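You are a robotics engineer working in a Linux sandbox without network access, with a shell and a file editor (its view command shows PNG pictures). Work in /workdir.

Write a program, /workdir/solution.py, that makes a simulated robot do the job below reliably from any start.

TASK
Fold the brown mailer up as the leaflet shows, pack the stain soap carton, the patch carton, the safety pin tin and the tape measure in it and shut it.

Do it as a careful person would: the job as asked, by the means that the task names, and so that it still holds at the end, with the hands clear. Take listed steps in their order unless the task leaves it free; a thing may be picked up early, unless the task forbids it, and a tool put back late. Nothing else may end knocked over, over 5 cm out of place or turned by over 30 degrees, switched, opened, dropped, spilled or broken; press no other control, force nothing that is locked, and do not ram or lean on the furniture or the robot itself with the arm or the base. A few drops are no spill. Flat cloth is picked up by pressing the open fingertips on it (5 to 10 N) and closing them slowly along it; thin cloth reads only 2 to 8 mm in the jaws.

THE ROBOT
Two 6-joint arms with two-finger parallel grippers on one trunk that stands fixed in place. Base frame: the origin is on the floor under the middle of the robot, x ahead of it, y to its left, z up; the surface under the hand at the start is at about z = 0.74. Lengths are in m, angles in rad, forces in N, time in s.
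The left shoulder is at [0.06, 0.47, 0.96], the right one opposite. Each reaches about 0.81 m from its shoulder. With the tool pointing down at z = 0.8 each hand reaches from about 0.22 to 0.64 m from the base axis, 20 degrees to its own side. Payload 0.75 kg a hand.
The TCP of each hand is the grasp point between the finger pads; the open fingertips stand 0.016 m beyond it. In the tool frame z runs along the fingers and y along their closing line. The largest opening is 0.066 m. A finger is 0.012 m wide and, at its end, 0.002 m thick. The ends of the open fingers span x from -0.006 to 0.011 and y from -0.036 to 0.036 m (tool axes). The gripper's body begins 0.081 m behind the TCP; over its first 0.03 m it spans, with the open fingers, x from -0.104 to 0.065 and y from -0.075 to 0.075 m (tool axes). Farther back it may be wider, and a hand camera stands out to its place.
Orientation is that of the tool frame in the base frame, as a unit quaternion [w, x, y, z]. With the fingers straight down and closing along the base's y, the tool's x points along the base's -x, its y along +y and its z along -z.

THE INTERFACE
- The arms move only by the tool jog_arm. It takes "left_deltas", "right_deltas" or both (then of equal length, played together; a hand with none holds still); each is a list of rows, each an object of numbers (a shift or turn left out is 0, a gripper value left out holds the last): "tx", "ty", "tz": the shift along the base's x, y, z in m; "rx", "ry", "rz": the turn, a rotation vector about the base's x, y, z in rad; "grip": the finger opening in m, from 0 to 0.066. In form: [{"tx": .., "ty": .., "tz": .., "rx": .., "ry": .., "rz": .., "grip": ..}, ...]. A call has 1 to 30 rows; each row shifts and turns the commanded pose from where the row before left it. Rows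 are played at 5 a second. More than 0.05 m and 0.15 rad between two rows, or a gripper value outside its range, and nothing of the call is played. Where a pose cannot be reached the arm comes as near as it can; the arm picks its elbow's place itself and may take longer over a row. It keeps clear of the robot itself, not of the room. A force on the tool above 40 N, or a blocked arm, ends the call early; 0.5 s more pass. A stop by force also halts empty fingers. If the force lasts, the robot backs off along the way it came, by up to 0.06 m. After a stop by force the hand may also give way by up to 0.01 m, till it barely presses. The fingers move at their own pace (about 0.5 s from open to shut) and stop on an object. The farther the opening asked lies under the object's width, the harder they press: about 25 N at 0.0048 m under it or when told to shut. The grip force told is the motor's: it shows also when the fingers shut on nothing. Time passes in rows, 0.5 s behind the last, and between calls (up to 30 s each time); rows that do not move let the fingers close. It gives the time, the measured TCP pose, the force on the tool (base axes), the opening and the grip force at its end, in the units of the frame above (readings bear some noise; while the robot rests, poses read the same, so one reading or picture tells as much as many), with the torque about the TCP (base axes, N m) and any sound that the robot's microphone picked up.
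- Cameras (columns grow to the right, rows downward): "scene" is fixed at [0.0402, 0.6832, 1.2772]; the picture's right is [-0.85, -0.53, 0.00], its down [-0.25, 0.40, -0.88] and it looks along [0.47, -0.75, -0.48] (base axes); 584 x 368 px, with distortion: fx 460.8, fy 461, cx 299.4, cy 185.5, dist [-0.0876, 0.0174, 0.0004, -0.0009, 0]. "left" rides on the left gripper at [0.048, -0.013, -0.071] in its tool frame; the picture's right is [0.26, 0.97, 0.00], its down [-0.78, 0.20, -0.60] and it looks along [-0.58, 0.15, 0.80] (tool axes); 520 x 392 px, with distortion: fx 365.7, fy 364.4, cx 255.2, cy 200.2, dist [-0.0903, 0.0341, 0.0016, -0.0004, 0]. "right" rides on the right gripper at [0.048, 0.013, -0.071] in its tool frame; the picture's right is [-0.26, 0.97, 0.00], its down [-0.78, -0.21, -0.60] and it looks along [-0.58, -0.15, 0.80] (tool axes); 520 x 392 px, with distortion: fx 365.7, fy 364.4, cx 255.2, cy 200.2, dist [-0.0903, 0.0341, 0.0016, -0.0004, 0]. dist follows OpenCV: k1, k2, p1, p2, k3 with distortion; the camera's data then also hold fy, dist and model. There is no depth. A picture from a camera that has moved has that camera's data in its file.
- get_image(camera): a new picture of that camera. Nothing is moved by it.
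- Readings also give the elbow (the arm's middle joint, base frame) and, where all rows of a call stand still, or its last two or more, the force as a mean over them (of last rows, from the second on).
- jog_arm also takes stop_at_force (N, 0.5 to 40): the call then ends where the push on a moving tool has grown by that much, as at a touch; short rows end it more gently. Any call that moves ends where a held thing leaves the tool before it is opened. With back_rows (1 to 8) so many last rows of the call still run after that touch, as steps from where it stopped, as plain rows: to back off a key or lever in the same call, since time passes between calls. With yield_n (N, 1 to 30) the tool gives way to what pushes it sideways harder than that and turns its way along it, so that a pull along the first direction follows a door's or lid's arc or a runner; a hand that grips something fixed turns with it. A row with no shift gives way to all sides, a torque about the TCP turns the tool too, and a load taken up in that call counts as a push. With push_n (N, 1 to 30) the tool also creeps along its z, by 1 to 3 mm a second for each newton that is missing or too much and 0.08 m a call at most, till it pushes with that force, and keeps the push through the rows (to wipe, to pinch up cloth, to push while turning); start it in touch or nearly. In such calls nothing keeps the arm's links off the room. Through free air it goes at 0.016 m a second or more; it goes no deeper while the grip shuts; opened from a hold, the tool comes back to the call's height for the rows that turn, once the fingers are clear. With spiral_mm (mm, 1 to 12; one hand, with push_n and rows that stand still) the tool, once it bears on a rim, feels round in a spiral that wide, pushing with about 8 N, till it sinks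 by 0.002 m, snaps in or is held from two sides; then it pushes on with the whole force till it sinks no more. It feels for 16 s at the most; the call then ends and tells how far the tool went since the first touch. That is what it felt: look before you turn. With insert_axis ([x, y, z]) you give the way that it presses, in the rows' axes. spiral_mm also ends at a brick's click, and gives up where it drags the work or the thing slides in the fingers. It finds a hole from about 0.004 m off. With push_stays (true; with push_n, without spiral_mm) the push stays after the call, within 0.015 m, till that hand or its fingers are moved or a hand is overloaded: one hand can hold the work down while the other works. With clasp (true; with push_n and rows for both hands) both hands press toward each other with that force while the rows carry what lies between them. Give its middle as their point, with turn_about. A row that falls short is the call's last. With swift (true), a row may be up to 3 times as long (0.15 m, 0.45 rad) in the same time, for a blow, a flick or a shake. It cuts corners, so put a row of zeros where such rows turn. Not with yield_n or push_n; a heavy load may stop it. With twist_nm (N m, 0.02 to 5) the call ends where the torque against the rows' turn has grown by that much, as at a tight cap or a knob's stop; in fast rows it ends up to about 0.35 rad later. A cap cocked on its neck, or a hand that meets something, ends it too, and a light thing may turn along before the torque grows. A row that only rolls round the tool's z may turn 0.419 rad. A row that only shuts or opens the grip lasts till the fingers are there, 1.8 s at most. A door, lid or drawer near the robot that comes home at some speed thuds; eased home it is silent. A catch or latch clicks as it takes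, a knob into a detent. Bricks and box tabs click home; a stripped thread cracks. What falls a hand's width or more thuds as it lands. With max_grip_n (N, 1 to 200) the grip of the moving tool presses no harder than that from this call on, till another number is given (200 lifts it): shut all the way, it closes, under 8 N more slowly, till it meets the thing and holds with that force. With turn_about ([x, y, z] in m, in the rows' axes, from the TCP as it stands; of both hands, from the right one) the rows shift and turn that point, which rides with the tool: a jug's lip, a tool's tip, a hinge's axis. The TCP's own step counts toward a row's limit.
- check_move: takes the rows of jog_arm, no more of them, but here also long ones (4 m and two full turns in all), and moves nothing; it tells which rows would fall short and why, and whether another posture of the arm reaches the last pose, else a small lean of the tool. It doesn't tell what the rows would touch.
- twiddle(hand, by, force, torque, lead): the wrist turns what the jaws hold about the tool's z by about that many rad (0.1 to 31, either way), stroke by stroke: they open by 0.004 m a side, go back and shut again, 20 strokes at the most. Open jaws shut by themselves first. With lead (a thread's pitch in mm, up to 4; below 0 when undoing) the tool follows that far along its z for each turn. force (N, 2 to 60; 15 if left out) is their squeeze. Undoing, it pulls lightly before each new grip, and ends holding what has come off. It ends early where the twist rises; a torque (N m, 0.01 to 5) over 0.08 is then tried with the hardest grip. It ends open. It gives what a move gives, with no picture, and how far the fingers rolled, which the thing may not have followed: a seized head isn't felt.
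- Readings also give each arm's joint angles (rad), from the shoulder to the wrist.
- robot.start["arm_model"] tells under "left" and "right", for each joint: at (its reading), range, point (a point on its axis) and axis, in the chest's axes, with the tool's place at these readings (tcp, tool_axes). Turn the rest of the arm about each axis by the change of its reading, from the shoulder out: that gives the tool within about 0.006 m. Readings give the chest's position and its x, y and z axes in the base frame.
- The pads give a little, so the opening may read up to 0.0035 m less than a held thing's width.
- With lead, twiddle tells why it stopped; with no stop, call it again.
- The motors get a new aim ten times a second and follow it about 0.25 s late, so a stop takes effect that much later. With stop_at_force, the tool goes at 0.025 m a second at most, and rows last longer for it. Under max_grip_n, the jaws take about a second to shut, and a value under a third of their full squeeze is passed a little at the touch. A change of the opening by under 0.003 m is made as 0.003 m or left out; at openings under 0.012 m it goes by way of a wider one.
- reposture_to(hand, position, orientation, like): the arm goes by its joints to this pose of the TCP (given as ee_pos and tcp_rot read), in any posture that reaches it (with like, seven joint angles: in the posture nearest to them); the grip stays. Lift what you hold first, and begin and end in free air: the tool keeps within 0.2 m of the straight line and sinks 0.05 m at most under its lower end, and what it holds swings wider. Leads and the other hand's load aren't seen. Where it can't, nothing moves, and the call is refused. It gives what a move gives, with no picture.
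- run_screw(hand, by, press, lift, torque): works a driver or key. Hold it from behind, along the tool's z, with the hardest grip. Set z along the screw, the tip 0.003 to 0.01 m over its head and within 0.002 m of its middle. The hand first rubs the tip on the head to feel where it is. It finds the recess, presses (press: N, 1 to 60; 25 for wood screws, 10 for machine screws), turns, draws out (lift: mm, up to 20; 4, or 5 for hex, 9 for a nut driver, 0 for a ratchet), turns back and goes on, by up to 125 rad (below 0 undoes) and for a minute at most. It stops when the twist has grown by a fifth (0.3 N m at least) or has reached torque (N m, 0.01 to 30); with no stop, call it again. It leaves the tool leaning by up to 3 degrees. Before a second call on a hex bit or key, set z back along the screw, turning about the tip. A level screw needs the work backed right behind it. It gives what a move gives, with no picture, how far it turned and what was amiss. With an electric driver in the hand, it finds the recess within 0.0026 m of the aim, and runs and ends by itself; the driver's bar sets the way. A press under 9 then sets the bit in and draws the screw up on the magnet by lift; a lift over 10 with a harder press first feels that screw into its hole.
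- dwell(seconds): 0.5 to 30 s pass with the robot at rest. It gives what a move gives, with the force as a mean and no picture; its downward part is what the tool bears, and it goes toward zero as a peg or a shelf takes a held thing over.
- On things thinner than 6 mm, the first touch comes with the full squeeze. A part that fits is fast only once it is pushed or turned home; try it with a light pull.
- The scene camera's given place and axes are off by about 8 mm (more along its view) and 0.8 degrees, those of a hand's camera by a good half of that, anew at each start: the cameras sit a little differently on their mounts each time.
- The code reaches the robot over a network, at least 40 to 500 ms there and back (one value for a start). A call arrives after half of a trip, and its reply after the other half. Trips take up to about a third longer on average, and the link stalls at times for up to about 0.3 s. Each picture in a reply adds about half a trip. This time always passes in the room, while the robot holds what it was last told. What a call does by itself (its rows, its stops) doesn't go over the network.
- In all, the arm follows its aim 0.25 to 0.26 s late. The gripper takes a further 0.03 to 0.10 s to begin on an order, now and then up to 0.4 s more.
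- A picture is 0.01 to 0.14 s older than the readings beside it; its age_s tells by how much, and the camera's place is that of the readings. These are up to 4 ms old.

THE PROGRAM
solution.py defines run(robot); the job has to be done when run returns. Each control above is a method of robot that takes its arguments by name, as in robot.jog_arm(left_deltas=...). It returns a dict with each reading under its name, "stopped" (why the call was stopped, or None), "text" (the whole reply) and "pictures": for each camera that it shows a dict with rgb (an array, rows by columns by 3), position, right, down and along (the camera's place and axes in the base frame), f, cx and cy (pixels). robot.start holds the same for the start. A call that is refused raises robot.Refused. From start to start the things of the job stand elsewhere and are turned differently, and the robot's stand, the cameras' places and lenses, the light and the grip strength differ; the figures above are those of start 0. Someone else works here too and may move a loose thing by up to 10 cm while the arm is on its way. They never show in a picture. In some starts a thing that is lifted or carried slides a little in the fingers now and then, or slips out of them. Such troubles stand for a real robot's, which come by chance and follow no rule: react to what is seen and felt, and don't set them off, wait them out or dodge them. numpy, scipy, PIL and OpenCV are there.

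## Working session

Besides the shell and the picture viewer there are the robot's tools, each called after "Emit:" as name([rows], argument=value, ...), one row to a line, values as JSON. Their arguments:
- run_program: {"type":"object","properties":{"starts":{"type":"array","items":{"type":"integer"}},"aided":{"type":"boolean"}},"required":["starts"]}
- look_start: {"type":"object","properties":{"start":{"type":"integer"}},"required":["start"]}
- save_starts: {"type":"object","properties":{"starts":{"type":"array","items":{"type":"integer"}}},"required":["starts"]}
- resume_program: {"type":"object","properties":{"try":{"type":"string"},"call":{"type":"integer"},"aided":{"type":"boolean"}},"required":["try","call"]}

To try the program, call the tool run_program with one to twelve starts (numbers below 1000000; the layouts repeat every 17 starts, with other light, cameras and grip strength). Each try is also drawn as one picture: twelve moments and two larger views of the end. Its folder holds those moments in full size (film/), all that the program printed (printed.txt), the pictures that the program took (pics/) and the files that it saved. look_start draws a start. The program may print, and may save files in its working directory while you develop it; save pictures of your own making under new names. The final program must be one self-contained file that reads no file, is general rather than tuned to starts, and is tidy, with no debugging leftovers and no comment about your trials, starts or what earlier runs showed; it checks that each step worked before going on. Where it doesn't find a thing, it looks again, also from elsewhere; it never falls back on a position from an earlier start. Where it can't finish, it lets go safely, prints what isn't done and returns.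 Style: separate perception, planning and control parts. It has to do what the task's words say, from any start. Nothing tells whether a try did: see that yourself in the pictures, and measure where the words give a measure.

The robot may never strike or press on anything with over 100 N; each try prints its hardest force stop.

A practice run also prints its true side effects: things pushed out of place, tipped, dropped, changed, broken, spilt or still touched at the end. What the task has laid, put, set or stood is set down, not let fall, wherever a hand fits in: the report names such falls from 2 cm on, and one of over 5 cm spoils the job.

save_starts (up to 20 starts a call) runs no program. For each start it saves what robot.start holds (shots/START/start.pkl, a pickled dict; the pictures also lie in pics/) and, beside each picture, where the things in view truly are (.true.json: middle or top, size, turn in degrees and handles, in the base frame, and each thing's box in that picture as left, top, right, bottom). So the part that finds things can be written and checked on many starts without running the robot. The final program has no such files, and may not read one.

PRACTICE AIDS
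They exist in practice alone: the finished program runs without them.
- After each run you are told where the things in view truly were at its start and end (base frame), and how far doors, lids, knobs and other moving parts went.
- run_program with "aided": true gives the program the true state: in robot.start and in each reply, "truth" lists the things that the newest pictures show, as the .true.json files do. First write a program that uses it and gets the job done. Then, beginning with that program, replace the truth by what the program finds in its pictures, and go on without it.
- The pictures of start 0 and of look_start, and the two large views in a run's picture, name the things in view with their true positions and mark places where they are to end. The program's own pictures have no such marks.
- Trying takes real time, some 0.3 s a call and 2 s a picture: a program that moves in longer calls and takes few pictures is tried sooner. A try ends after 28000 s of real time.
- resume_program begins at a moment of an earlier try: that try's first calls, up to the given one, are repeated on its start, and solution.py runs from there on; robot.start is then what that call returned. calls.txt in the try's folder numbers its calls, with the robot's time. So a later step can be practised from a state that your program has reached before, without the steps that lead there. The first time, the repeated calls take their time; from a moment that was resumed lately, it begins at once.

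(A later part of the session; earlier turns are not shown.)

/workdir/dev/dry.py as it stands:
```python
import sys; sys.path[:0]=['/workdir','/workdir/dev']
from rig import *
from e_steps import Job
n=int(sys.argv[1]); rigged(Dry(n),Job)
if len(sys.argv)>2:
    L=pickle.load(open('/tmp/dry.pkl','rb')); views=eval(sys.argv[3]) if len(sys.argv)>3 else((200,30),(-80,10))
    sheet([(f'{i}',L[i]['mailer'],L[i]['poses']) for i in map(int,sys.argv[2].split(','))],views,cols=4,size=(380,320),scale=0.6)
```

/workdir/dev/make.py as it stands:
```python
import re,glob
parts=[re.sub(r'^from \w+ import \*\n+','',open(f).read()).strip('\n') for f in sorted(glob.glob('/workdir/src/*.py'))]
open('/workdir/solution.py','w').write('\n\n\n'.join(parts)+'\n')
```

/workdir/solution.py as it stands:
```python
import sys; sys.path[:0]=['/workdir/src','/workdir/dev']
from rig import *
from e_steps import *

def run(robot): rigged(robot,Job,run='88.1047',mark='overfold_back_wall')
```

Emit:
resume_program(try="088_start1047", call=91, aided=true)

```text
start 1047: the program ran to its end; ended at 610 s after 339 calls; force stops 0; side effects: none; picture: runs/089_start1047/film.png
truly, at the start (base frame, m): brown mailer middle [0.287, -0.244, 0.741], turned -102.0 degrees; stain soap carton middle [0.303, 0.132, 0.757], turned 0.0 degrees; brown mailer inside top [0.291, -0.244, 0.743], turned -102.0 degrees; patch carton middle [0.425, 0.048, 0.756], turned 0.0 degrees; safety pin tin middle [0.303, 0.048, 0.757], turned -90.0 degrees; tape measure middle [0.427, 0.132, 0.756], turned 0.0 degrees; goods board middle [0.365, 0.09, 0.744], turned -90.0 degrees; brown mailer left inner wall middle [0.33, -0.044, 0.741], turned to 0.0 degrees (shut 90.0, open 0.0); brown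 mailer left wall top middle [0.323, -0.078, 0.741], turned to 0.0 degrees (shut 90.0, open 0.0); brown mailer back wall middle [0.383, -0.264, 0.741], turned to -0.0 degrees (shut 90.0, open 0.0); brown mailer left outer wall middle [0.316, -0.112, 0.741], turned to 0.0 degrees (shut 90.0, open 0.0); brown mailer lid middle [0.477, -0.285, 0.741], turned to 0.0 degrees (shut 90.0, open 0.0); brown mailer right back ear middle [0.354, -0.391, 0.741], turned to 0.0 degrees (shut 90.0, open 0.0); brown mailer left front ear middle [0.22, -0.096, 0.741], turned to -0.0 degrees (shut 90.0, open 0.0); brown mailer right lid wing middle [0.455, -0.398, 0.741], turned to 0.0 degrees (shut 90.0, open 0.0); brown mailer left back ear middle [0.409, -0.137, 0.741], turned to 0.0 degrees (shut 90.0, open 0.0)
truly, at the end (base frame, m): brown mailer right wall top middle [0.339, -0.201, 0.805], turned to 81.5 degrees (shut 90.0, open 0.0); brown mailer left wall top middle [0.344, -0.001, 0.805], turned to 80.5 degrees (shut 90.0, open 0.0); goods board middle [0.365, 0.091, 0.744], turned -90.0 degrees; brown mailer right outer wall middle [0.339, -0.205, 0.773], turned to 89.6 degrees (shut 90.0, open 0.0); brown mailer right lid wing middle [0.339, -0.193, 0.779], turned to 89.0 degrees (shut 90.0, open 0.0); brown mailer right inner wall middle [0.339, -0.197, 0.774], turned to 97.8 degrees (shut 90.0, open 0.0); brown mailer left outer wall middle [0.344, 0.002, 0.773], turned to 89.6 degrees (shut 90.0, open 0.0); brown mailer left lid wing middle [0.344, -0.009, 0.779], turned to 89.0 degrees (shut 90.0, open 0.0); brown mailer left inner wall middle [0.344, -0.005, 0.775], turned to 98.8 degrees (shut 90.0, open 0.0); brown mailer lid middle [0.342, -0.101, 0.802], turned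 to 90.9 degrees (shut 90.0, open 0.0); brown mailer front wall middle [0.275, -0.099, 0.773], turned to 89.2 degrees (shut 90.0, open 0.0); brown mailer tuck flap middle [0.278, -0.1, 0.772], turned to 88.7 degrees (shut 90.0, open 0.0); brown mailer back wall middle [0.408, -0.103, 0.773], turned to 91.1 degrees (shut 90.0, open 0.0)
truly, parts that move: brown mailer left inner wall turns from 90 (shut) to 0 (open) degrees: 0 at the start, 0 to 110.2 on the way, 98.8 at the end; brown mailer left wall top turns from 90 (shut) to 0 (open) degrees: 0 at the start, -2.7 to 98.3 on the way, 80.5 at the end; brown mailer back wall turns from 90 (shut) to 0 (open) degrees: -0 at the start, -0 to 91.2 on the way, 91.1 at the end; brown mailer left outer wall turns from 90 (shut) to 0 (open) degrees: 0 at the start, -0.1 to 90.4 on the way, 89.6 at the end; brown mailer lid turns from 90 (shut) to 0 (open) degrees: 0 at the start, -5.8 to 90.9 on the way, 90.9 at the end; brown mailer right back ear turns from 90 (shut) to 0 (open) degrees: 0 at the start, -1 to 159.6 on the way, 89.6 at the end; brown mailer left front ear turns from 90 (shut) to 0 (open) degrees: -0 at the start, -8.9 to 159 on the way, 89.6 at the end; brown mailer right lid wing turns from 90 (shut) to 0 (open) degrees: 0 at the start, -11.6 to 95.5 on the way, 89 at the end
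The mailer is folded, packed and shut.
done
```

```bash
cd /workdir && f=$(ls -d runs/*start1047 | tail -1); awk '/ri=(1|2)[0-9]/,/== overfold_front_wall/' $f/trace.txt | cut -c1-130 | head -45; grep "==\|TROUBLE" $f/trace.txt | cut -c1-75
```

```text
117   look @385,-238,0.3 ri=19 [553 0.95] d-1,-2,-0.2 
118 hold_base R -41,-210,168 e0,-2,-2 F-0,-0,-2 o66  
119 hold_base R -17,-40,2 e-1,-0,-1 F-0,-2,22 o36  
120 drag R -18,-36,2 e-2,4,-1 F1,3,6 o36  
121 drag R -20,-45,103 e-4,-3,-0 F-0,1,-3 o36  
124   look @386,-242,0.4  [557 0.96] d0,-2,-0.1 
125 pry_side_wa R -48,101,96 e-3,1,-4 F-3,-4,-0 o36  
126 pry_once R -36,203,77 e0,-1,-3 F-3,-5,0 o66  
129   look @386,-240,0.4 li=0 [426 0.92] 
130 pry_once R -37,206,2 e-1,2,-2 F3,2,13 o66  
131 pry_once R -39,204,1 e-1,-2,-1 F-1,-4,14 o66  
132 pry_once R -39,204,-1 e-1,1,-1 F2,2,16 o58 g8  
133 pry_once R -40,194,19 e-0,-1,-1 F1,0,12 o48  
134 pry_once R -40,205,17 e-0,0,0 F-3,-4,2 o66  
135 pry_once R -39,207,73 e1,2,-3 F-0,-1,-3 o66  
138   look @386,-240,1.2  [462 0.92] 
139 pry_once R -36,204,77 e-0,-1,-1 F-3,-6,1 o66  
142   look  [435 0.91] 
143 pry_once R -38,206,2 e-1,1,-1 F2,2,13 o66  
144 pry_once R -43,205,1 e-5,-0,-0 F-4,-6,15 o65  
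145 pry_once R -43,206,-0 e-5,3,-0 F-0,1,17 o58 g6  
146 pry_once R -42,196,19 e-0,-1,-2 F1,0,12 o48  
147 pry_once R -42,207,18 e1,1,1 F-3,-4,2 o66  
148 pry_once R -44,208,76 e-1,1,-0 F-1,0,-3 o66  
151   look @386,-238,1.2  [456 0.93] 
152 pry_once R -36,203,78 e-1,-1,0 F-4,-6,0 o66  
155   look  [436 0.91] 
156 pry_once R -37,204,2 e-1,0,-1 F3,3,13 o66  
157 pry_once R -38,203,1 e-1,-2,-0 F-3,-5,13 o65  
158 pry_once R -38,204,-0 e-1,2,0 F-0,-1,16 o59 g10  
159 pry_once R -39,196,26 e-1,0,4 F-0,-2,18 o59 g8  
160 pry_once R -38,205,19 e1,1,2 F-3,-4,1 o66  
161 pry_once R -39,204,75 e-1,-0,-1 F-1,-1,-3 o66  
164   look @388,-236,2.4 li=15 [451 0.94] 
== pry_side_walls: call 164 t=225 @388,-236,2.4 F=22 B=76 lfe=1 lt=-2 li=15 lw=3 rfe=2 rbe=-1 ro=1 ri=19 rw=-4
165 overfold_fr R -58,-29,89 e2,-1,-1 F4,2,-2 o66  
166 overfold_fr R -105,-27,80 e1,1,2 F3,2,-1 o58  
169   look @389,-237,2.4 F=23 rfe=1 [563 0.97] 
170 overfold_fr R -100,-27,16 e3,1,0 F1,1,2 o58  
171 hold_base L 35,84,4 e2,0,1 F1,-0,18 o26  
172 overfold_fr R -6,-29,40 e2,-1,3 F-7,-3,6 o41 g2  
173 overfold_fr R -58,-28,103 e0,0,1 F3,1,-1 o40  
174 overfold_fr R -60,-29,131 e-2,-1,1 F-0,-1,-2 o40  
177   look @393,-238,4.2 F=75 rfe=-0 [257 0.98] 
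== overfold_front_wall: call 177 t=246 @393,-238,4.2 F=75 B=76 lbe=-1 lt=-2 li=14 lw=2 rbe=-1 ri=19 rw=-5
== pry_side_walls: call 164 t=225 @388,-236,2.4 F=22 B=76 lfe=1 lt=-2 li=15
== overfold_front_wall: call 177 t=246 @393,-238,4.2 F=75 B=76 lbe=-1 lt=-2
== fold_right_ears: call 208 t=290 @395,-235,4.7 F=66 B=70 lbe=-2 lt=-2 li=
== fold_left_ears: call 228 t=326 @395,-239,4.3 F=64 B=66 lfe=84 lbe=82 lt=
== close_right_side: call 260 t=372 @392,-235,4.7 F=89 B=88 lfe=84 lbe=82 l
== close_left_side: call 295 t=409 @375,-145,-0.1 F=89 B=88 lfe=84 lbe=84 l
== pack_patch: call 333 t=460 @346,-104,-0.7 F=89 B=89 L=2 T=-1 lfe=82 lbe=
== pack_tape: call 347 t=478 @347,-100,-1.4 F=89 B=89 L=2 T=-1 lfe=82 lbe=8
== pack_safety: call 361 t=500 @345,-100,-1.4 F=89 B=88 L=2 T=-1 lfe=82 lbe
== pack_stain: call 375 t=518 @346,-100,-1.4 F=89 B=88 L=3 T=-1 lfe=82 lbe=
== shut: call 430 t=610 @348,-100,-1.4 F=89 B=92 L=85 T=92 lfe=84 lbe=82 lo
```

```bash
cd /workdir && python dev/dry.py 4 | tail -2 && python dev/make.py && python -c "import solution" && cp solution.py dev/bundle_090.py && rm -rf dev/src_090 && cp -r src dev/src_090 && wc -l solution.py && grep -n "open(\|import " solution.py | cut -c1-80
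```

```text
The mailer is folded, packed and shut.
done
1870 solution.py
2:import contextlib
3:import copy
4:import functools
6:import cv2
7:import numpy as np
8:from scipy.optimize import least_squares
9:from scipy.spatial import ConvexHull
10:from scipy.spatial.transform import Rotation
```

Emit:
run_program(starts=[2000,2003,2005,2010,2011,2012,2013,2014,2015,2016])

```text
start 2000: the program ran to its end; ended at 543 s after 379 calls; force stops 0; side effects: none; picture: runs/090_start2000/film.png
truly, at the start (base frame, m): brown mailer middle [0.308, -0.191, 0.741], turned -102.0 degrees; stain soap carton middle [0.303, 0.182, 0.757], turned 0.0 degrees; brown mailer inside top [0.311, -0.192, 0.743], turned -102.0 degrees; patch carton middle [0.425, 0.098, 0.756], turned 0.0 degrees; safety pin tin middle [0.303, 0.098, 0.757], turned -90.0 degrees; tape measure middle [0.427, 0.182, 0.756], turned 0.0 degrees; goods board middle [0.365, 0.14, 0.744], turned -90.0 degrees; brown mailer left inner wall middle [0.35, 0.009, 0.741], turned to 0.0 degrees (shut 90.0, open 0.0); brown mailer left wall top middle [0.343, -0.025, 0.741], turned to 0.0 degrees (shut 90.0, open 0.0); brown mailer left outer wall middle [0.335, -0.059, 0.741], turned to 0.0 degrees (shut 90.0, open 0.0); brown mailer left front ear middle [0.24, -0.044, 0.741], turned to -0.0 degrees (shut 90.0, open 0.0); brown mailer left back ear middle [0.429, -0.084, 0.741], turned to 0.0 degrees (shut 90.0, open 0.0); brown mailer back wall middle [0.404, -0.211, 0.741], turned to -0.0 degrees (shut 90.0, open 0.0); brown mailer front wall middle [0.212, -0.171, 0.741], turned to 0.0 degrees (shut 90.0, open 0.0); brown mailer left lid wing middle [0.523, -0.118, 0.741],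 turned to 0.0 degrees (shut 90.0, open 0.0); brown mailer lid middle [0.498, -0.231, 0.741], turned to 0.0 degrees (shut 90.0, open 0.0)
truly, at the end (base frame, m): brown mailer right wall top middle [0.344, -0.16, 0.805], turned to 80.9 degrees (shut 90.0, open 0.0); brown mailer left wall top middle [0.348, 0.04, 0.805], turned to 80.8 degrees (shut 90.0, open 0.0); goods board middle [0.365, 0.14, 0.744], turned -90.0 degrees; brown mailer right outer wall middle [0.344, -0.163, 0.773], turned to 89.6 degrees (shut 90.0, open 0.0); brown mailer left outer wall middle [0.348, 0.044, 0.773], turned to 89.6 degrees (shut 90.0, open 0.0); brown mailer right lid wing middle [0.344, -0.152, 0.779], turned to 89.0 degrees (shut 90.0, open 0.0); brown mailer right inner wall middle [0.344, -0.156, 0.775], turned to 98.4 degrees (shut 90.0, open 0.0); brown mailer left lid wing middle [0.347, 0.033, 0.779], turned to 89.0 degrees (shut 90.0, open 0.0); brown mailer left inner wall middle [0.348, 0.037, 0.775], turned to 98.5 degrees (shut 90.0, open 0.0); brown mailer lid middle [0.346, -0.06, 0.802], turned to 91.0 degrees (shut 90.0, open 0.0); brown mailer front wall middle [0.279, -0.058, 0.773], turned to 89.2 degrees (shut 90.0, open 0.0); brown mailer tuck flap middle [0.282, -0.058, 0.772], turned to 88.6 degrees (shut 90.0, open 0.0); brown mailer back wall middle [0.412, -0.061, 0.773], turned to 91.1 degrees (shut 90.0, open 0.0)
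truly, parts that move: brown mailer left inner wall turns from 90 (shut) to 0 (open) degrees: 0 at the start, 0 to 110.5 on the way, 98.5 at the end; brown mailer left wall top turns from 90 (shut) to 0 (open) degrees: 0 at the start, -1.5 to 98.2 on the way, 80.8 at the end; brown mailer left outer wall turns from 90 (shut) to 0 (open) degrees: 0 at the start, -0.1 to 90.4 on the way, 89.6 at the end; brown mailer left front ear turns from 90 (shut) to 0 (open) degrees: -0 at the start, -7 to 158.3 on the way, 89.6 at the end; brown mailer left back ear turns from 90 (shut) to 0 (open) degrees: 0 at the start, -11.9 to 153 on the way, 89.6 at the end; brown mailer back wall turns from 90 (shut) to 0 (open) degrees: -0 at the start, -0 to 91.2 on the way, 91.1 at the end; brown mailer front wall turns from 90 (shut) to 0 (open) degrees: 0 at the start, 0 to 135.7 on the way, 89.2 at the end; brown mailer left lid wing turns from 90 (shut) to 0 (open) degrees: 0 at the start, -8.6 to 94.4 on the way, 89 at the end
The mailer is folded, packed and shut.

start 2003: the program ran to its end; ended at 742 s after 377 calls; force stops 0; side effects: none; picture: runs/090_start2003/film.png
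truly, at the start (base frame, m): brown mailer middle [0.298, -0.194, 0.741], turned -74.0 degrees; stain soap carton middle [0.303, 0.182, 0.757], turned 0.0 degrees; brown mailer inside top [0.302, -0.193, 0.743], turned -74.0 degrees; patch carton middle [0.425, 0.098, 0.756], turned 0.0 degrees; safety pin tin middle [0.303, 0.098, 0.757], turned -90.0 degrees; tape measure middle [0.427, 0.182, 0.756], turned 0.0 degrees; goods board middle [0.365, 0.14, 0.744], turned -90.0 degrees; brown mailer left back ear middle [0.355, -0.043, 0.741], turned to 0.0 degrees (shut 90.0, open 0.0); brown mailer back wall middle [0.392, -0.167, 0.741], turned to -0.0 degrees (shut 90.0, open 0.0); brown mailer left outer wall middle [0.261, -0.065, 0.741], turned to 0.0 degrees (shut 90.0, open 0.0); brown mailer left wall top middle [0.251, -0.031, 0.741], turned to 0.0 degrees (shut 90.0, open 0.0); brown mailer left lid wing middle [0.455, -0.029, 0.741], turned to 0.0 degrees (shut 90.0, open 0.0); brown mailer lid middle [0.485, -0.141, 0.741], turned to 0.0 degrees (shut 90.0, open 0.0); brown mailer left inner wall middle [0.242, 0.002, 0.741], turned to 0.0 degrees (shut 90.0, open 0.0); brown mailer left front ear middle [0.169, -0.096, 0.741], turned to -0.0 degrees (shut 90.0, open 0.0); brown mailer front wall middle [0.204, -0.221, 0.741], turned to 0.0 degrees (shut 90.0, open 0.0)
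truly, at the end (base frame, m): brown mailer right wall top middle [0.355, -0.163, 0.805], turned to 80.8 degrees (shut 90.0, open 0.0); brown mailer left wall top middle [0.348, 0.037, 0.805], turned to 80.0 degrees (shut 90.0, open 0.0); goods board middle [0.365, 0.14, 0.744], turned -90.0 degrees; brown mailer right outer wall middle [0.355, -0.166, 0.773], turned to 89.6 degrees (shut 90.0, open 0.0); brown mailer right lid wing middle [0.354, -0.155, 0.779], turned to 89.1 degrees (shut 90.0, open 0.0); brown mailer right inner wall middle [0.355, -0.159, 0.775], turned to 98.5 degrees (shut 90.0, open 0.0); brown mailer left outer wall middle [0.348, 0.041, 0.773], turned to 89.6 degrees (shut 90.0, open 0.0); brown mailer left lid wing middle [0.348, 0.03, 0.779], turned to 89.0 degrees (shut 90.0, open 0.0); brown mailer left inner wall middle [0.349, 0.034, 0.775], turned to 99.3 degrees (shut 90.0, open 0.0); brown mailer lid middle [0.352, -0.063, 0.802], turned to 91.1 degrees (shut 90.0, open 0.0); brown mailer front wall middle [0.285, -0.065, 0.773], turned to 89.2 degrees (shut 90.0, open 0.0); brown mailer tuck flap middle [0.288, -0.065, 0.772], turned to 88.5 degrees (shut 90.0, open 0.0); brown mailer back wall middle [0.418, -0.061, 0.773], turned to 91.0 degrees (shut 90.0, open 0.0)
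truly, parts that move: brown mailer left back ear turns from 90 (shut) to 0 (open) degrees: 0 at the start, -10.7 to 149.3 on the way, 89.6 at the end; brown mailer back wall turns from 90 (shut) to 0 (open) degrees: -0 at the start, -0 to 91.2 on the way, 91 at the end; brown mailer left outer wall turns from 90 (shut) to 0 (open) degrees: 0 at the start, -0.1 to 90.4 on the way, 89.6 at the end; brown mailer left wall top turns from 90 (shut) to 0 (open) degrees: 0 at the start, -1 to 98.3 on the way, 80 at the end; brown mailer left lid wing turns from 90 (shut) to 0 (open) degrees: 0 at the start, -13.3 to 95.2 on the way, 89 at the end; brown mailer lid turns from 90 (shut) to 0 (open) degrees: 0 at the start, -2.9 to 91.1 on the way, 91.1 at the end; brown mailer left inner wall turns from 90 (shut) to 0 (open) degrees: 0 at the start, 0 to 108.6 on the way, 99.3 at the end; brown mailer left front ear turns from 90 (shut) to 0 (open) degrees: -0 at the start, -2.9 to 156.6 on the way, 89.6 at the end
The mailer is folded, packed and shut.

start 2005: the program ran to its end; ended at 602 s after 374 calls; force stops 0; side effects: none; picture: runs/090_start2005/film.png
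truly, at the start (base frame, m): brown mailer middle [0.309, -0.248, 0.741], turned -91.0 degrees; stain soap carton middle [0.303, 0.182, 0.757], turned 0.0 degrees; brown mailer inside top [0.313, -0.248, 0.743], turned -91.0 degrees; patch carton middle [0.425, 0.098, 0.756], turned 0.0 degrees; safety pin tin middle [0.303, 0.098, 0.757], turned -90.0 degrees; tape measure middle [0.427, 0.182, 0.756], turned 0.0 degrees; goods board middle [0.365, 0.14, 0.744], turned -90.0 degrees; brown mailer left front ear middle [0.216, -0.116, 0.741], turned to -0.0 degrees (shut 90.0, open 0.0); brown mailer left outer wall middle [0.313, -0.113, 0.741], turned to 0.0 degrees (shut 90.0, open 0.0); brown mailer left wall top middle [0.313, -0.079, 0.741], turned to 0.0 degrees (shut 90.0, open 0.0); brown mailer left inner wall middle [0.314, -0.044, 0.741], turned to 0.0 degrees (shut 90.0, open 0.0); brown mailer front wall middle [0.212, -0.246, 0.741], turned to 0.0 degrees (shut 90.0, open 0.0); brown mailer left back ear middle [0.409, -0.121, 0.741], turned to 0.0 degrees (shut 90.0, open 0.0); brown mailer back wall middle [0.408, -0.251, 0.741], turned to -0.0 degrees (shut 90.0, open 0.0); brown mailer left lid wing middle [0.508, -0.138, 0.741], turned to 0.0 degrees (shut 90.0, open 0.0); brown mailer right front ear middle [0.21, -0.376, 0.741], turned to -0.0 degrees (shut 90.0, open 0.0)
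truly, at the end (base frame, m): brown mailer right wall top middle [0.348, -0.157, 0.805], turned to 80.6 degrees (shut 90.0, open 0.0); brown mailer left wall top middle [0.351, 0.043, 0.805], turned to 80.4 degrees (shut 90.0, open 0.0); goods board middle [0.365, 0.14, 0.744], turned -90.0 degrees; brown mailer right outer wall middle [0.347, -0.16, 0.773], turned to 89.6 degrees (shut 90.0, open 0.0); brown mailer right lid wing middle [0.347, -0.149, 0.779], turned to 89.0 degrees (shut 90.0, open 0.0); brown mailer left outer wall middle [0.351, 0.047, 0.773], turned to 89.6 degrees (shut 90.0, open 0.0); brown mailer right inner wall middle [0.348, -0.153, 0.775], turned to 98.7 degrees (shut 90.0, open 0.0); brown mailer left lid wing middle [0.35, 0.036, 0.779], turned to 89.0 degrees (shut 90.0, open 0.0); brown mailer left inner wall middle [0.35, 0.04, 0.775], turned to 98.8 degrees (shut 90.0, open 0.0); brown mailer lid middle [0.35, -0.057, 0.802], turned to 91.1 degrees (shut 90.0, open 0.0); brown mailer front wall middle [0.282, -0.056, 0.773], turned to 89.3 degrees (shut 90.0, open 0.0); brown mailer tuck flap middle [0.285, -0.056, 0.772], turned to 88.5 degrees (shut 90.0, open 0.0); brown mailer back wall middle [0.415, -0.058, 0.773], turned to 91.0 degrees (shut 90.0, open 0.0)
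truly, parts that move: brown mailer left front ear turns from 90 (shut) to 0 (open) degrees: -0 at the start, -7.8 to 155.7 on the way, 89.6 at the end; brown mailer left outer wall turns from 90 (shut) to 0 (open) degrees: 0 at the start, -0.1 to 90.4 on the way, 89.6 at the end; brown mailer left wall top turns from 90 (shut) to 0 (open) degrees: 0 at the start, -1.8 to 98.2 on the way, 80.4 at the end; brown mailer left inner wall turns from 90 (shut) to 0 (open) degrees: 0 at the start, 0 to 110.3 on the way, 98.8 at the end; brown mailer front wall turns from 90 (shut) to 0 (open) degrees: 0 at the start, 0 to 136.5 on the way, 89.3 at the end; brown mailer left back ear turns from 90 (shut) to 0 (open) degrees: 0 at the start, -11 to 149.1 on the way, 89.6 at the end; brown mailer back wall turns from 90 (shut) to 0 (open) degrees: -0 at the start, -0 to 91.2 on the way, 91 at the end; brown mailer left lid wing turns from 90 (shut) to 0 (open) degrees: 0 at the start, -9.5 to 95.5 on the way, 89 at the end
The mailer is folded, packed and shut.

start 2010: the program ran to its end; ended at 607 s after 370 calls; force stops 0; side effects: none; picture: runs/090_start2010/film.png
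truly, at the start (base frame, m): brown mailer middle [0.307, -0.238, 0.741], turned -92.0 degrees; stain soap carton middle [0.303, 0.182, 0.757], turned 0.0 degrees; brown mailer inside top [0.311, -0.238, 0.743], turned -92.0 degrees; patch carton middle [0.425, 0.098, 0.756], turned 0.0 degrees; safety pin tin middle [0.303, 0.098, 0.757], turned -90.0 degrees; tape measure middle [0.427, 0.182, 0.756], turned 0.0 degrees; goods board middle [0.365, 0.14, 0.744], turned -90.0 degrees; brown mailer left inner wall middle [0.315, -0.033, 0.741], turned to 0.0 degrees (shut 90.0, open 0.0); brown mailer left wall top middle [0.313, -0.068, 0.741], turned to 0.0 degrees (shut 90.0, open 0.0); brown mailer left outer wall middle [0.312, -0.103, 0.741], turned to 0.0 degrees (shut 90.0, open 0.0); brown mailer left back ear middle [0.408, -0.112, 0.741], turned to 0.0 degrees (shut 90.0, open 0.0); brown mailer back wall middle [0.405, -0.241, 0.741], turned to -0.0 degrees (shut 90.0, open 0.0); brown mailer left front ear middle [0.215, -0.104, 0.741], turned to -0.0 degrees (shut 90.0, open 0.0); brown mailer front wall middle [0.209, -0.234, 0.741], turned to 0.0 degrees (shut 90.0, open 0.0); brown mailer lid middle [0.501, -0.245, 0.741], turned to 0.0 degrees (shut 90.0, open 0.0); brown mailer right back ear middle [0.398, -0.371, 0.741], turned to 0.0 degrees (shut 90.0, open 0.0)
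truly, at the end (base frame, m): brown mailer right wall top middle [0.346, -0.159, 0.805], turned to 80.0 degrees (shut 90.0, open 0.0); brown mailer left wall top middle [0.348, 0.041, 0.805], turned to 81.0 degrees (shut 90.0, open 0.0); goods board middle [0.365, 0.14, 0.744], turned -90.0 degrees; brown mailer right outer wall middle [0.346, -0.163, 0.773], turned to 89.6 degrees (shut 90.0, open 0.0); brown mailer left outer wall middle [0.348, 0.044, 0.773], turned to 89.6 degrees (shut 90.0, open 0.0); brown mailer right lid wing middle [0.346, -0.151, 0.779], turned to 89.0 degrees (shut 90.0, open 0.0); brown mailer left lid wing middle [0.347, 0.033, 0.779], turned to 89.0 degrees (shut 90.0, open 0.0); brown mailer right inner wall middle [0.346, -0.155, 0.775], turned to 99.3 degrees (shut 90.0, open 0.0); brown mailer left inner wall middle [0.348, 0.037, 0.775], turned to 98.3 degrees (shut 90.0, open 0.0); brown mailer lid middle [0.347, -0.059, 0.802], turned to 91.0 degrees (shut 90.0, open 0.0); brown mailer front wall middle [0.28, -0.059, 0.773], turned to 89.2 degrees (shut 90.0, open 0.0); brown mailer tuck flap middle [0.283, -0.059, 0.772], turned to 88.6 degrees (shut 90.0, open 0.0); brown mailer back wall middle [0.413, -0.06, 0.773], turned to 91.0 degrees (shut 90.0, open 0.0)
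truly, parts that move: brown mailer left inner wall turns from 90 (shut) to 0 (open) degrees: 0 at the start, 0 to 109.2 on the way, 98.3 at the end; brown mailer left wall top turns from 90 (shut) to 0 (open) degrees: 0 at the start, -1.1 to 98.3 on the way, 81 at the end; brown mailer left outer wall turns from 90 (shut) to 0 (open) degrees: 0 at the start, -0.1 to 90.4 on the way, 89.6 at the end; brown mailer left back ear turns from 90 (shut) to 0 (open) degrees: 0 at the start, -11.7 to 148.8 on the way, 89.6 at the end; brown mailer back wall turns from 90 (shut) to 0 (open) degrees: -0 at the start, -0 to 91.2 on the way, 91 at the end; brown mailer left front ear turns from 90 (shut) to 0 (open) degrees: -0 at the start, -4.3 to 157 on the way, 89.6 at the end; brown mailer front wall turns from 90 (shut) to 0 (open) degrees: 0 at the start, 0 to 136.8 on the way, 89.2 at the end; brown mailer lid turns from 90 (shut) to 0 (open) degrees: 0 at the start, -6 to 91 on the way, 91 at the end
The mailer is folded, packed and shut.

start 2011: the program ran to its end; ended at 557 s after 384 calls; force stops 0; side effects: none; picture: runs/090_start2011/film.png
truly, at the start (base frame, m): brown mailer middle [0.31, -0.204, 0.741], turned -84.0 degrees; stain soap carton middle [0.303, 0.182, 0.757], turned 0.0 degrees; brown mailer inside top [0.314, -0.204, 0.743], turned -84.0 degrees; patch carton middle [0.425, 0.098, 0.756], turned 0.0 degrees; safety pin tin middle [0.303, 0.098, 0.757], turned -90.0 degrees; tape measure middle [0.427, 0.182, 0.756], turned 0.0 degrees; goods board middle [0.365, 0.14, 0.744], turned -90.0 degrees; brown mailer back wall middle [0.408, -0.194, 0.741], turned to -0.0 degrees (shut 90.0, open 0.0); brown mailer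 right back ear middle [0.42, -0.323, 0.741], turned to 0.0 degrees (shut 90.0, open 0.0); brown mailer lid middle [0.503, -0.184, 0.741], turned to 0.0 degrees (shut 90.0, open 0.0); brown mailer right outer wall middle [0.324, -0.339, 0.741], turned to 0.0 degrees (shut 90.0, open 0.0); brown mailer left inner wall middle [0.289, -0.001, 0.741], turned to 0.0 degrees (shut 90.0, open 0.0); brown mailer left back ear middle [0.393, -0.065, 0.741], turned to 0.0 degrees (shut 90.0, open 0.0); brown mailer right lid wing middle [0.517, -0.299, 0.741], turned to 0.0 degrees (shut 90.0, open 0.0); brown mailer right wall top middle [0.328, -0.373, 0.741], turned to 0.0 degrees (shut 90.0, open 0.0); brown mailer left wall top middle [0.292, -0.035, 0.741], turned to 0.0 degrees (shut 90.0, open 0.0)
truly, at the end (base frame, m): brown mailer left wall top middle [0.357, 0.046, 0.805], turned to 81.2 degrees (shut 90.0, open 0.0); brown mailer right wall top middle [0.355, -0.155, 0.805], turned to 81.7 degrees (shut 90.0, open 0.0); goods board middle [0.365, 0.14, 0.744], turned -90.0 degrees; brown mailer left outer wall middle [0.357, 0.049, 0.773], turned to 89.6 degrees (shut 90.0, open 0.0); brown mailer right outer wall middle [0.355, -0.158, 0.773], turned to 89.6 degrees (shut 90.0, open 0.0); brown mailer left lid wing middle [0.357, 0.038, 0.779], turned to 89.0 degrees (shut 90.0, open 0.0); brown mailer right lid wing middle [0.355, -0.147, 0.779], turned to 89.0 degrees (shut 90.0, open 0.0); brown mailer left inner wall middle [0.357, 0.042, 0.775], turned to 98.1 degrees (shut 90.0, open 0.0); brown mailer right inner wall middle [0.355, -0.151, 0.774], turned to 97.6 degrees (shut 90.0, open 0.0); brown mailer lid middle [0.356, -0.055, 0.802], turned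 to 91.0 degrees (shut 90.0, open 0.0); brown mailer front wall middle [0.289, -0.054, 0.773], turned to 89.2 degrees (shut 90.0, open 0.0); brown mailer tuck flap middle [0.292, -0.054, 0.772], turned to 88.6 degrees (shut 90.0, open 0.0); brown mailer back wall middle [0.422, -0.055, 0.773], turned to 91.1 degrees (shut 90.0, open 0.0)
truly, parts that move: brown mailer back wall turns from 90 (shut) to 0 (open) degrees: -0 at the start, -0 to 91.2 on the way, 91.1 at the end; brown mailer right back ear turns from 90 (shut) to 0 (open) degrees: 0 at the start, -1.1 to 156.2 on the way, 89.6 at the end; brown mailer lid turns from 90 (shut) to 0 (open) degrees: 0 at the start, -2.2 to 91 on the way, 91 at the end; brown mailer right outer wall turns from 90 (shut) to 0 (open) degrees: 0 at the start, -0.1 to 90.4 on the way, 89.6 at the end; brown mailer left inner wall turns from 90 (shut) to 0 (open) degrees: 0 at the start, -0.1 to 110.5 on the way, 98.1 at the end; brown mailer left back ear turns from 90 (shut) to 0 (open) degrees: 0 at the start, -12.8 to 153.7 on the way, 89.6 at the end; brown mailer right lid wing turns from 90 (shut) to 0 (open) degrees: 0 at the start, -11.4 to 94.7 on the way, 89 at the end; brown mailer right wall top turns from 90 (shut) to 0 (open) degrees: 0 at the start, -2.5 to 98.2 on the way, 81.7 at the end
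The mailer is folded, packed and shut.

start 2012: the program ran to its end; ended at 601 s after 370 calls; force stops 0; side effects: none; picture: runs/090_start2012/film.png
truly, at the start (base frame, m): brown mailer middle [0.299, -0.215, 0.741], turned -98.0 degrees; stain soap carton middle [0.303, 0.182, 0.757], turned 0.0 degrees; brown mailer inside top [0.303, -0.215, 0.743], turned -98.0 degrees; patch carton middle [0.425, 0.098, 0.756], turned 0.0 degrees; safety pin tin middle [0.303, 0.098, 0.757], turned -90.0 degrees; tape measure middle [0.427, 0.182, 0.756], turned 0.0 degrees; goods board middle [0.365, 0.14, 0.744], turned -90.0 degrees; brown mailer left outer wall middle [0.317, -0.081, 0.741], turned to 0.0 degrees (shut 90.0, open 0.0); brown mailer left wall top middle [0.322, -0.046, 0.741], turned to 0.0 degrees (shut 90.0, open 0.0); brown mailer left back ear middle [0.413, -0.099, 0.741], turned to 0.0 degrees (shut 90.0, open 0.0); brown mailer left inner wall middle [0.327, -0.012, 0.741], turned to 0.0 degrees (shut 90.0, open 0.0); brown mailer back wall middle [0.396, -0.228, 0.741], turned to -0.0 degrees (shut 90.0, open 0.0); brown mailer left front ear middle [0.221, -0.073, 0.741], turned to -0.0 degrees (shut 90.0, open 0.0); brown mailer front wall middle [0.202, -0.201, 0.741], turned to 0.0 degrees (shut 90.0, open 0.0); brown mailer left lid wing middle [0.509, -0.127, 0.741], turned to 0.0 degrees (shut 90.0, open 0.0); brown mailer lid middle [0.491, -0.242, 0.741], turned to 0.0 degrees (shut 90.0, open 0.0)
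truly, at the end (base frame, m): brown mailer right wall top middle [0.357, -0.156, 0.805], turned to 81.7 degrees (shut 90.0, open 0.0); brown mailer left wall top middle [0.355, 0.045, 0.805], turned to 80.0 degrees (shut 90.0, open 0.0); goods board middle [0.365, 0.14, 0.744], turned -90.0 degrees; brown mailer right outer wall middle [0.357, -0.159, 0.773], turned to 89.6 degrees (shut 90.0, open 0.0); brown mailer right lid wing middle [0.357, -0.148, 0.779], turned to 89.0 degrees (shut 90.0, open 0.0); brown mailer right inner wall middle [0.357, -0.152, 0.774], turned to 97.6 degrees (shut 90.0, open 0.0); brown mailer left outer wall middle [0.355, 0.048, 0.773], turned to 89.6 degrees (shut 90.0, open 0.0); brown mailer left lid wing middle [0.355, 0.037, 0.779], turned to 89.0 degrees (shut 90.0, open 0.0); brown mailer left inner wall middle [0.355, 0.041, 0.775], turned to 99.3 degrees (shut 90.0, open 0.0); brown mailer lid middle [0.356, -0.056, 0.802], turned to 90.9 degrees (shut 90.0, open 0.0); brown mailer front wall middle [0.289, -0.056, 0.773], turned to 89.2 degrees (shut 90.0, open 0.0); brown mailer tuck flap middle [0.292, -0.056, 0.772], turned to 88.7 degrees (shut 90.0, open 0.0); brown mailer back wall middle [0.422, -0.055, 0.773], turned to 91.1 degrees (shut 90.0, open 0.0)
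truly, parts that move: brown mailer left outer wall turns from 90 (shut) to 0 (open) degrees: 0 at the start, -0.1 to 90.4 on the way, 89.6 at the end; brown mailer left wall top turns from 90 (shut) to 0 (open) degrees: 0 at the start, -2 to 98.2 on the way, 80 at the end; brown mailer left back ear turns from 90 (shut) to 0 (open) degrees: 0 at the start, -12.5 to 147.8 on the way, 89.6 at the end; brown mailer left inner wall turns from 90 (shut) to 0 (open) degrees: 0 at the start, -0.1 to 109.1 on the way, 99.3 at the end; brown mailer back wall turns from 90 (shut) to 0 (open) degrees: -0 at the start, -0 to 91.2 on the way, 91.1 at the end; brown mailer left front ear turns from 90 (shut) to 0 (open) degrees: -0 at the start, -4 to 158.1 on the way, 89.6 at the end; brown mailer front wall turns from 90 (shut) to 0 (open) degrees: 0 at the start, 0 to 136.6 on the way, 89.2 at the end; brown mailer left lid wing turns from 90 (shut) to 0 (open) degrees: 0 at the start, -11.5 to 95 on the way, 89 at the end
The mailer is folded, packed and shut.

start 2013: the program ran to its end; ended at 624 s after 383 calls; force stops 0; side effects: none; picture: runs/090_start2013/film.png
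truly, at the start (base frame, m): brown mailer middle [0.248, -0.262, 0.741], turned -92.0 degrees; stain soap carton middle [0.253, 0.182, 0.757], turned 0.0 degrees; patch carton middle [0.375, 0.098, 0.756], turned 0.0 degrees; safety pin tin middle [0.253, 0.098, 0.757], turned -90.0 degrees; tape measure middle [0.377, 0.182, 0.756], turned 0.0 degrees; goods board middle [0.315, 0.14, 0.744], turned -90.0 degrees; brown mailer left inner wall middle [0.255, -0.058, 0.741], turned to 0.0 degrees (shut 90.0, open 0.0); brown mailer left wall top middle [0.254, -0.093, 0.741], turned to 0.0 degrees (shut 90.0, open 0.0); brown mailer left outer wall middle [0.253, -0.127, 0.741], turned to 0.0 degrees (shut 90.0, open 0.0); brown mailer left back ear middle [0.349, -0.136, 0.741], turned to 0.0 degrees (shut 90.0, open 0.0); brown mailer back wall middle [0.346, -0.266, 0.741], turned to -0.0 degrees (shut 90.0, open 0.0); brown mailer left front ear middle [0.156, -0.129, 0.741], turned to -0.0 degrees (shut 90.0, open 0.0); brown mailer left lid wing middle [0.448, -0.154, 0.741], turned to 0.0 degrees (shut 90.0, open 0.0); brown mailer lid middle [0.442, -0.269, 0.741], turned to 0.0 degrees (shut 90.0, open 0.0); brown mailer front wall middle [0.15, -0.259, 0.741], turned to 0.0 degrees (shut 90.0, open 0.0); brown mailer right back ear middle [0.34, -0.396, 0.741], turned to 0.0 degrees (shut 90.0, open 0.0)
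truly, at the end (base frame, m): brown mailer right wall top middle [0.353, -0.159, 0.805], turned to 81.2 degrees (shut 90.0, open 0.0); brown mailer left wall top middle [0.349, 0.042, 0.805], turned to 80.7 degrees (shut 90.0, open 0.0); goods board middle [0.315, 0.14, 0.744], turned -90.0 degrees; brown mailer right outer wall middle [0.353, -0.162, 0.773], turned to 89.6 degrees (shut 90.0, open 0.0); brown mailer right lid wing middle [0.352, -0.151, 0.779], turned to 89.0 degrees (shut 90.0, open 0.0); brown mailer right inner wall middle [0.353, -0.155, 0.775], turned to 98.1 degrees (shut 90.0, open 0.0); brown mailer left outer wall middle [0.349, 0.045, 0.773], turned to 89.6 degrees (shut 90.0, open 0.0); brown mailer left lid wing middle [0.349, 0.034, 0.779], turned to 89.0 degrees (shut 90.0, open 0.0); brown mailer left inner wall middle [0.349, 0.038, 0.775], turned to 98.6 degrees (shut 90.0, open 0.0); brown mailer lid middle [0.352, -0.059, 0.802], turned to 91.0 degrees (shut 90.0, open 0.0); brown mailer front wall middle [0.284, -0.06, 0.773], turned to 89.2 degrees (shut 90.0, open 0.0); brown mailer tuck flap middle [0.287, -0.06, 0.772], turned to 88.6 degrees (shut 90.0, open 0.0); brown mailer back wall middle [0.417, -0.057, 0.773], turned to 91.1 degrees (shut 90.0, open 0.0); mailer leaflet middle [0.728, -0.204, 0.873], turned -99.0 degrees
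truly, parts that move: brown mailer left inner wall turns from 90 (shut) to 0 (open) degrees: 0 at the start, -0.1 to 110.3 on the way, 98.6 at the end; brown mailer left wall top turns from 90 (shut) to 0 (open) degrees: 0 at the start, -1.6 to 98.3 on the way, 80.7 at the end; brown mailer left outer wall turns from 90 (shut) to 0 (open) degrees: 0 at the start, -0.3 to 90.4 on the way, 89.6 at the end; brown mailer left back ear turns from 90 (shut) to 0 (open) degrees: 0 at the start, -11.8 to 161.7 on the way, 89.6 at the end; brown mailer back wall turns from 90 (shut) to 0 (open) degrees: -0 at the start, -0.1 to 91.2 on the way, 91.1 at the end; brown mailer left front ear turns from 90 (shut) to 0 (open) degrees: -0 at the start, -8.2 to 90 on the way, 89.6 at the end; brown mailer left lid wing turns from 90 (shut) to 0 (open) degrees: 0 at the start, -9.7 to 94.3 on the way, 89 at the end; brown mailer lid turns from 90 (shut) to 0 (open) degrees: 0 at the start, -5.8 to 91 on the way, 91 at the end
The mailer is folded, packed and shut.

start 2014: the program ran to its end; ended at 527 s after 369 calls; force stops 0; side effects: none; picture: runs/090_start2014/film.png
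truly, at the start (base frame, m): brown mailer middle [0.344, -0.15, 0.741], turned -108.0 degrees; stain soap carton middle [0.353, 0.232, 0.757], turned 0.0 degrees; brown mailer inside top [0.348, -0.152, 0.743], turned -108.0 degrees; patch carton middle [0.475, 0.148, 0.756], turned 0.0 degrees; safety pin tin middle [0.353, 0.148, 0.757], turned -90.0 degrees; tape measure middle [0.477, 0.232, 0.756], turned 0.0 degrees; brown mailer left outer wall middle [0.386, -0.022, 0.741], turned to 0.0 degrees (shut 90.0, open 0.0); brown mailer front wall middle [0.251, -0.12, 0.741], turned to 0.0 degrees (shut 90.0, open 0.0); brown mailer left front ear middle [0.293, 0.003, 0.741], turned to -0.0 degrees (shut 90.0, open 0.0); brown mailer left wall top middle [0.397, 0.011, 0.741], turned to 0.0 degrees (shut 90.0, open 0.0); brown mailer back wall middle [0.437, -0.181, 0.741], turned to -0.0 degrees (shut 90.0, open 0.0); brown mailer left back ear middle [0.476, -0.057, 0.741], turned to 0.0 degrees (shut 90.0, open 0.0); brown mailer left inner wall middle [0.408, 0.044, 0.741], turned to 0.0 degrees (shut 90.0, open 0.0); brown mailer right outer wall middle [0.302, -0.279, 0.741], turned to 0.0 degrees (shut 90.0, open 0.0); brown mailer right front ear middle [0.212, -0.244, 0.741], turned to -0.0 degrees (shut 90.0, open 0.0); brown mailer right back ear middle [0.396, -0.304, 0.741], turned to 0.0 degrees (shut 90.0, open 0.0)
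truly, at the end (base frame, m): brown mailer right wall top middle [0.352, -0.136, 0.805], turned to 82.3 degrees (shut 90.0, open 0.0); brown mailer left wall top middle [0.356, 0.064, 0.805], turned to 80.3 degrees (shut 90.0, open 0.0); brown mailer right outer wall middle [0.352, -0.139, 0.773], turned to 89.6 degrees (shut 90.0, open 0.0); brown mailer right lid wing middle [0.352, -0.128, 0.779], turned to 89.0 degrees (shut 90.0, open 0.0); brown mailer right inner wall middle [0.352, -0.132, 0.774], turned to 97.0 degrees (shut 90.0, open 0.0); brown mailer left outer wall middle [0.356, 0.068, 0.773], turned to 89.6 degrees (shut 90.0, open 0.0); goods board middle [0.415, 0.19, 0.744], turned -90.0 degrees; brown mailer left lid wing middle [0.355, 0.057, 0.779], turned to 89.0 degrees (shut 90.0, open 0.0); brown mailer left inner wall middle [0.355, 0.061, 0.775], turned to 98.9 degrees (shut 90.0, open 0.0); brown mailer lid middle [0.354, -0.036, 0.802], turned to 91.0 degrees (shut 90.0, open 0.0); brown mailer front wall middle [0.287, -0.035, 0.773], turned to 89.2 degrees (shut 90.0, open 0.0); brown mailer tuck flap middle [0.29, -0.035, 0.772], turned to 88.5 degrees (shut 90.0, open 0.0); brown mailer back wall middle [0.42, -0.037, 0.773], turned to 91.0 degrees (shut 90.0, open 0.0)
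truly, parts that move: brown mailer left outer wall turns from 90 (shut) to 0 (open) degrees: 0 at the start, -0.1 to 90.4 on the way, 89.6 at the end; brown mailer front wall turns from 90 (shut) to 0 (open) degrees: 0 at the start, 0 to 136.3 on the way, 89.2 at the end; brown mailer left front ear turns from 90 (shut) to 0 (open) degrees: -0 at the start, -10.4 to 159.8 on the way, 89.6 at the end; brown mailer left wall top turns from 90 (shut) to 0 (open) degrees: 0 at the start, -1.2 to 98.2 on the way, 80.3 at the end; brown mailer back wall turns from 90 (shut) to 0 (open) degrees: -0 at the start, -0 to 91.2 on the way, 91 at the end; brown mailer left back ear turns from 90 (shut) to 0 (open) degrees: 0 at the start, -12.8 to 160.7 on the way, 89.6 at the end; brown mailer left inner wall turns from 90 (shut) to 0 (open) degrees: 0 at the start, 0 to 110 on the way, 98.9 at the end; brown mailer right outer wall turns from 90 (shut) to 0 (open) degrees: 0 at the start, -0.1 to 90.4 on the way, 89.6 at the end
The mailer is folded, packed and shut.

start 2015: the program ran to its end; ended at 547 s after 376 calls; force stops 0; side effects: none; picture: runs/090_start2015/film.png
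truly, at the start (base frame, m): brown mailer middle [0.248, -0.172, 0.741], turned -87.0 degrees; stain soap carton middle [0.253, 0.232, 0.757], turned 0.0 degrees; brown mailer inside top [0.252, -0.172, 0.743], turned -87.0 degrees; patch carton middle [0.375, 0.148, 0.756], turned 0.0 degrees; safety pin tin middle [0.253, 0.148, 0.757], turned -90.0 degrees; tape measure middle [0.377, 0.232, 0.756], turned 0.0 degrees; brown mailer left back ear middle [0.338, -0.037, 0.741], turned to 0.0 degrees (shut 90.0, open 0.0); brown mailer back wall middle [0.346, -0.167, 0.741], turned to -0.0 degrees (shut 90.0, open 0.0); brown mailer left lid wing middle [0.438, -0.047, 0.741], turned to 0.0 degrees (shut 90.0, open 0.0); brown mailer left outer wall middle [0.241, -0.037, 0.741], turned to 0.0 degrees (shut 90.0, open 0.0); brown mailer left wall top middle [0.24, -0.002, 0.741], turned to 0.0 degrees (shut 90.0, open 0.0); brown mailer lid middle [0.442, -0.162, 0.741], turned to 0.0 degrees (shut 90.0, open 0.0); brown mailer left inner wall middle [0.238, 0.032, 0.741], turned to 0.0 degrees (shut 90.0, open 0.0); brown mailer left front ear middle [0.145, -0.047, 0.741], turned to -0.0 degrees (shut 90.0, open 0.0); brown mailer tuck flap middle [0.535, -0.158, 0.741], turned to -0.0 degrees (shut 90.0, open 0.0); brown mailer front wall middle [0.15, -0.177, 0.741], turned to 0.0 degrees (shut 90.0, open 0.0)
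truly, at the end (base frame, m): brown mailer right wall top middle [0.347, -0.148, 0.805], turned to 81.7 degrees (shut 90.0, open 0.0); brown mailer left wall top middle [0.354, 0.052, 0.805], turned to 80.8 degrees (shut 90.0, open 0.0); goods board middle [0.315, 0.19, 0.744], turned -90.0 degrees; brown mailer right outer wall middle [0.347, -0.152, 0.773], turned to 89.6 degrees (shut 90.0, open 0.0); brown mailer right lid wing middle [0.347, -0.14, 0.779], turned to 89.0 degrees (shut 90.0, open 0.0); brown mailer right inner wall middle [0.347, -0.144, 0.774], turned to 97.6 degrees (shut 90.0, open 0.0); brown mailer left outer wall middle [0.354, 0.055, 0.773], turned to 89.6 degrees (shut 90.0, open 0.0); brown mailer left lid wing middle [0.354, 0.044, 0.779], turned to 89.0 degrees (shut 90.0, open 0.0); brown mailer left inner wall middle [0.354, 0.048, 0.775], turned to 98.4 degrees (shut 90.0, open 0.0); brown mailer lid middle [0.351, -0.048, 0.802], turned to 91.0 degrees (shut 90.0, open 0.0); brown mailer front wall middle [0.284, -0.046, 0.773], turned to 89.2 degrees (shut 90.0, open 0.0); brown mailer tuck flap middle [0.287, -0.046, 0.772], turned to 88.6 degrees (shut 90.0, open 0.0); brown mailer back wall middle [0.416, -0.051, 0.773], turned to 91.1 degrees (shut 90.0, open 0.0); mailer leaflet middle [0.743, -0.195, 0.873], turned -99.0 degrees
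truly, parts that move: brown mailer left back ear turns from 90 (shut) to 0 (open) degrees: 0 at the start, -11.1 to 150 on the way, 89.6 at the end; brown mailer back wall turns from 90 (shut) to 0 (open) degrees: -0 at the start, -0 to 91.2 on the way, 91.1 at the end; brown mailer left lid wing turns from 90 (shut) to 0 (open) degrees: 0 at the start, -11.9 to 95.6 on the way, 89 at the end; brown mailer left outer wall turns from 90 (shut) to 0 (open) degrees: 0 at the start, -0.1 to 90.4 on the way, 89.6 at the end; brown mailer left wall top turns from 90 (shut) to 0 (open) degrees: 0 at the start, -2.3 to 98.2 on the way, 80.8 at the end; brown mailer lid turns from 90 (shut) to 0 (open) degrees: 0 at the start, -1.2 to 91 on the way, 91 at the end; brown mailer left inner wall turns from 90 (shut) to 0 (open) degrees: 0 at the start, 0 to 107.6 on the way, 98.4 at the end; brown mailer left front ear turns from 90 (shut) to 0 (open) degrees: -0 at the start, -4.9 to 157.9 on the way, 89.6 at the end
The mailer is folded, packed and shut.

start 2016: the program ran to its end; ended at 631 s after 387 calls; force stops 0; side effects: none; picture: runs/090_start2016/film.png
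truly, at the start (base frame, m): brown mailer middle [0.287, -0.244, 0.741], turned -102.0 degrees; stain soap carton middle [0.303, 0.132, 0.757], turned 0.0 degrees; brown mailer inside top [0.291, -0.245, 0.743], turned -102.0 degrees; patch carton middle [0.425, 0.048, 0.756], turned 0.0 degrees; safety pin tin middle [0.303, 0.048, 0.757], turned -90.0 degrees; tape measure middle [0.427, 0.132, 0.756], turned 0.0 degrees; goods board middle [0.365, 0.09, 0.744], turned -90.0 degrees; brown mailer left inner wall middle [0.33, -0.044, 0.741], turned to 0.0 degrees (shut 90.0, open 0.0); brown mailer left wall top middle [0.323, -0.078, 0.741], turned to 0.0 degrees (shut 90.0, open 0.0); brown mailer left outer wall middle [0.316, -0.112, 0.741], turned to 0.0 degrees (shut 90.0, open 0.0); brown mailer left back ear middle [0.409, -0.137, 0.741], turned to 0.0 degrees (shut 90.0, open 0.0); brown mailer left front ear middle [0.22, -0.096, 0.741], turned to -0.0 degrees (shut 90.0, open 0.0); brown mailer back wall middle [0.383, -0.264, 0.741], turned to -0.0 degrees (shut 90.0, open 0.0); brown mailer front wall middle [0.192, -0.223, 0.741], turned to 0.0 degrees (shut 90.0, open 0.0); brown mailer left lid wing middle [0.503, -0.172, 0.741], turned to 0.0 degrees (shut 90.0, open 0.0); brown mailer lid middle [0.477, -0.285, 0.741], turned to 0.0 degrees (shut 90.0, open 0.0)
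truly, at the end (base frame, m): brown mailer right wall top middle [0.342, -0.207, 0.805], turned to 81.7 degrees (shut 90.0, open 0.0); brown mailer left wall top middle [0.348, -0.007, 0.805], turned to 81.1 degrees (shut 90.0, open 0.0); goods board middle [0.365, 0.09, 0.744], turned -90.0 degrees; brown mailer right outer wall middle [0.342, -0.21, 0.773], turned to 89.6 degrees (shut 90.0, open 0.0); brown mailer right lid wing middle [0.342, -0.199, 0.779], turned to 89.0 degrees (shut 90.0, open 0.0); brown mailer left outer wall middle [0.348, -0.003, 0.773], turned to 89.6 degrees (shut 90.0, open 0.0); brown mailer right inner wall middle [0.342, -0.203, 0.774], turned to 97.6 degrees (shut 90.0, open 0.0); brown mailer left lid wing middle [0.347, -0.014, 0.779], turned to 89.0 degrees (shut 90.0, open 0.0); brown mailer left inner wall middle [0.348, -0.01, 0.775], turned to 98.2 degrees (shut 90.0, open 0.0); brown mailer lid middle [0.345, -0.107, 0.802], turned to 90.9 degrees (shut 90.0, open 0.0); brown mailer front wall middle [0.278, -0.105, 0.773], turned to 89.2 degrees (shut 90.0, open 0.0); brown mailer tuck flap middle [0.281, -0.105, 0.772], turned to 88.7 degrees (shut 90.0, open 0.0); brown mailer back wall middle [0.411, -0.108, 0.773], turned to 91.1 degrees (shut 90.0, open 0.0)
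truly, parts that move: brown mailer left inner wall turns from 90 (shut) to 0 (open) degrees: 0 at the start, 0 to 109.7 on the way, 98.2 at the end; brown mailer left wall top turns from 90 (shut) to 0 (open) degrees: 0 at the start, -1.1 to 98.2 on the way, 81.1 at the end; brown mailer left outer wall turns from 90 (shut) to 0 (open) degrees: 0 at the start, -0.1 to 90.4 on the way, 89.6 at the end; brown mailer left back ear turns from 90 (shut) to 0 (open) degrees: 0 at the start, -15.2 to 156.4 on the way, 89.6 at the end; brown mailer left front ear turns from 90 (shut) to 0 (open) degrees: -0 at the start, -18.8 to 157.8 on the way, 89.6 at the end; brown mailer back wall turns from 90 (shut) to 0 (open) degrees: -0 at the start, -0 to 91.2 on the way, 91.1 at the end; brown mailer front wall turns from 90 (shut) to 0 (open) degrees: 0 at the start, 0 to 137.2 on the way, 89.2 at the end; brown mailer left lid wing turns from 90 (shut) to 0 (open) degrees: 0 at the start, -9.3 to 95.2 on the way, 89 at the end
The mailer is folded, packed and shut.
```

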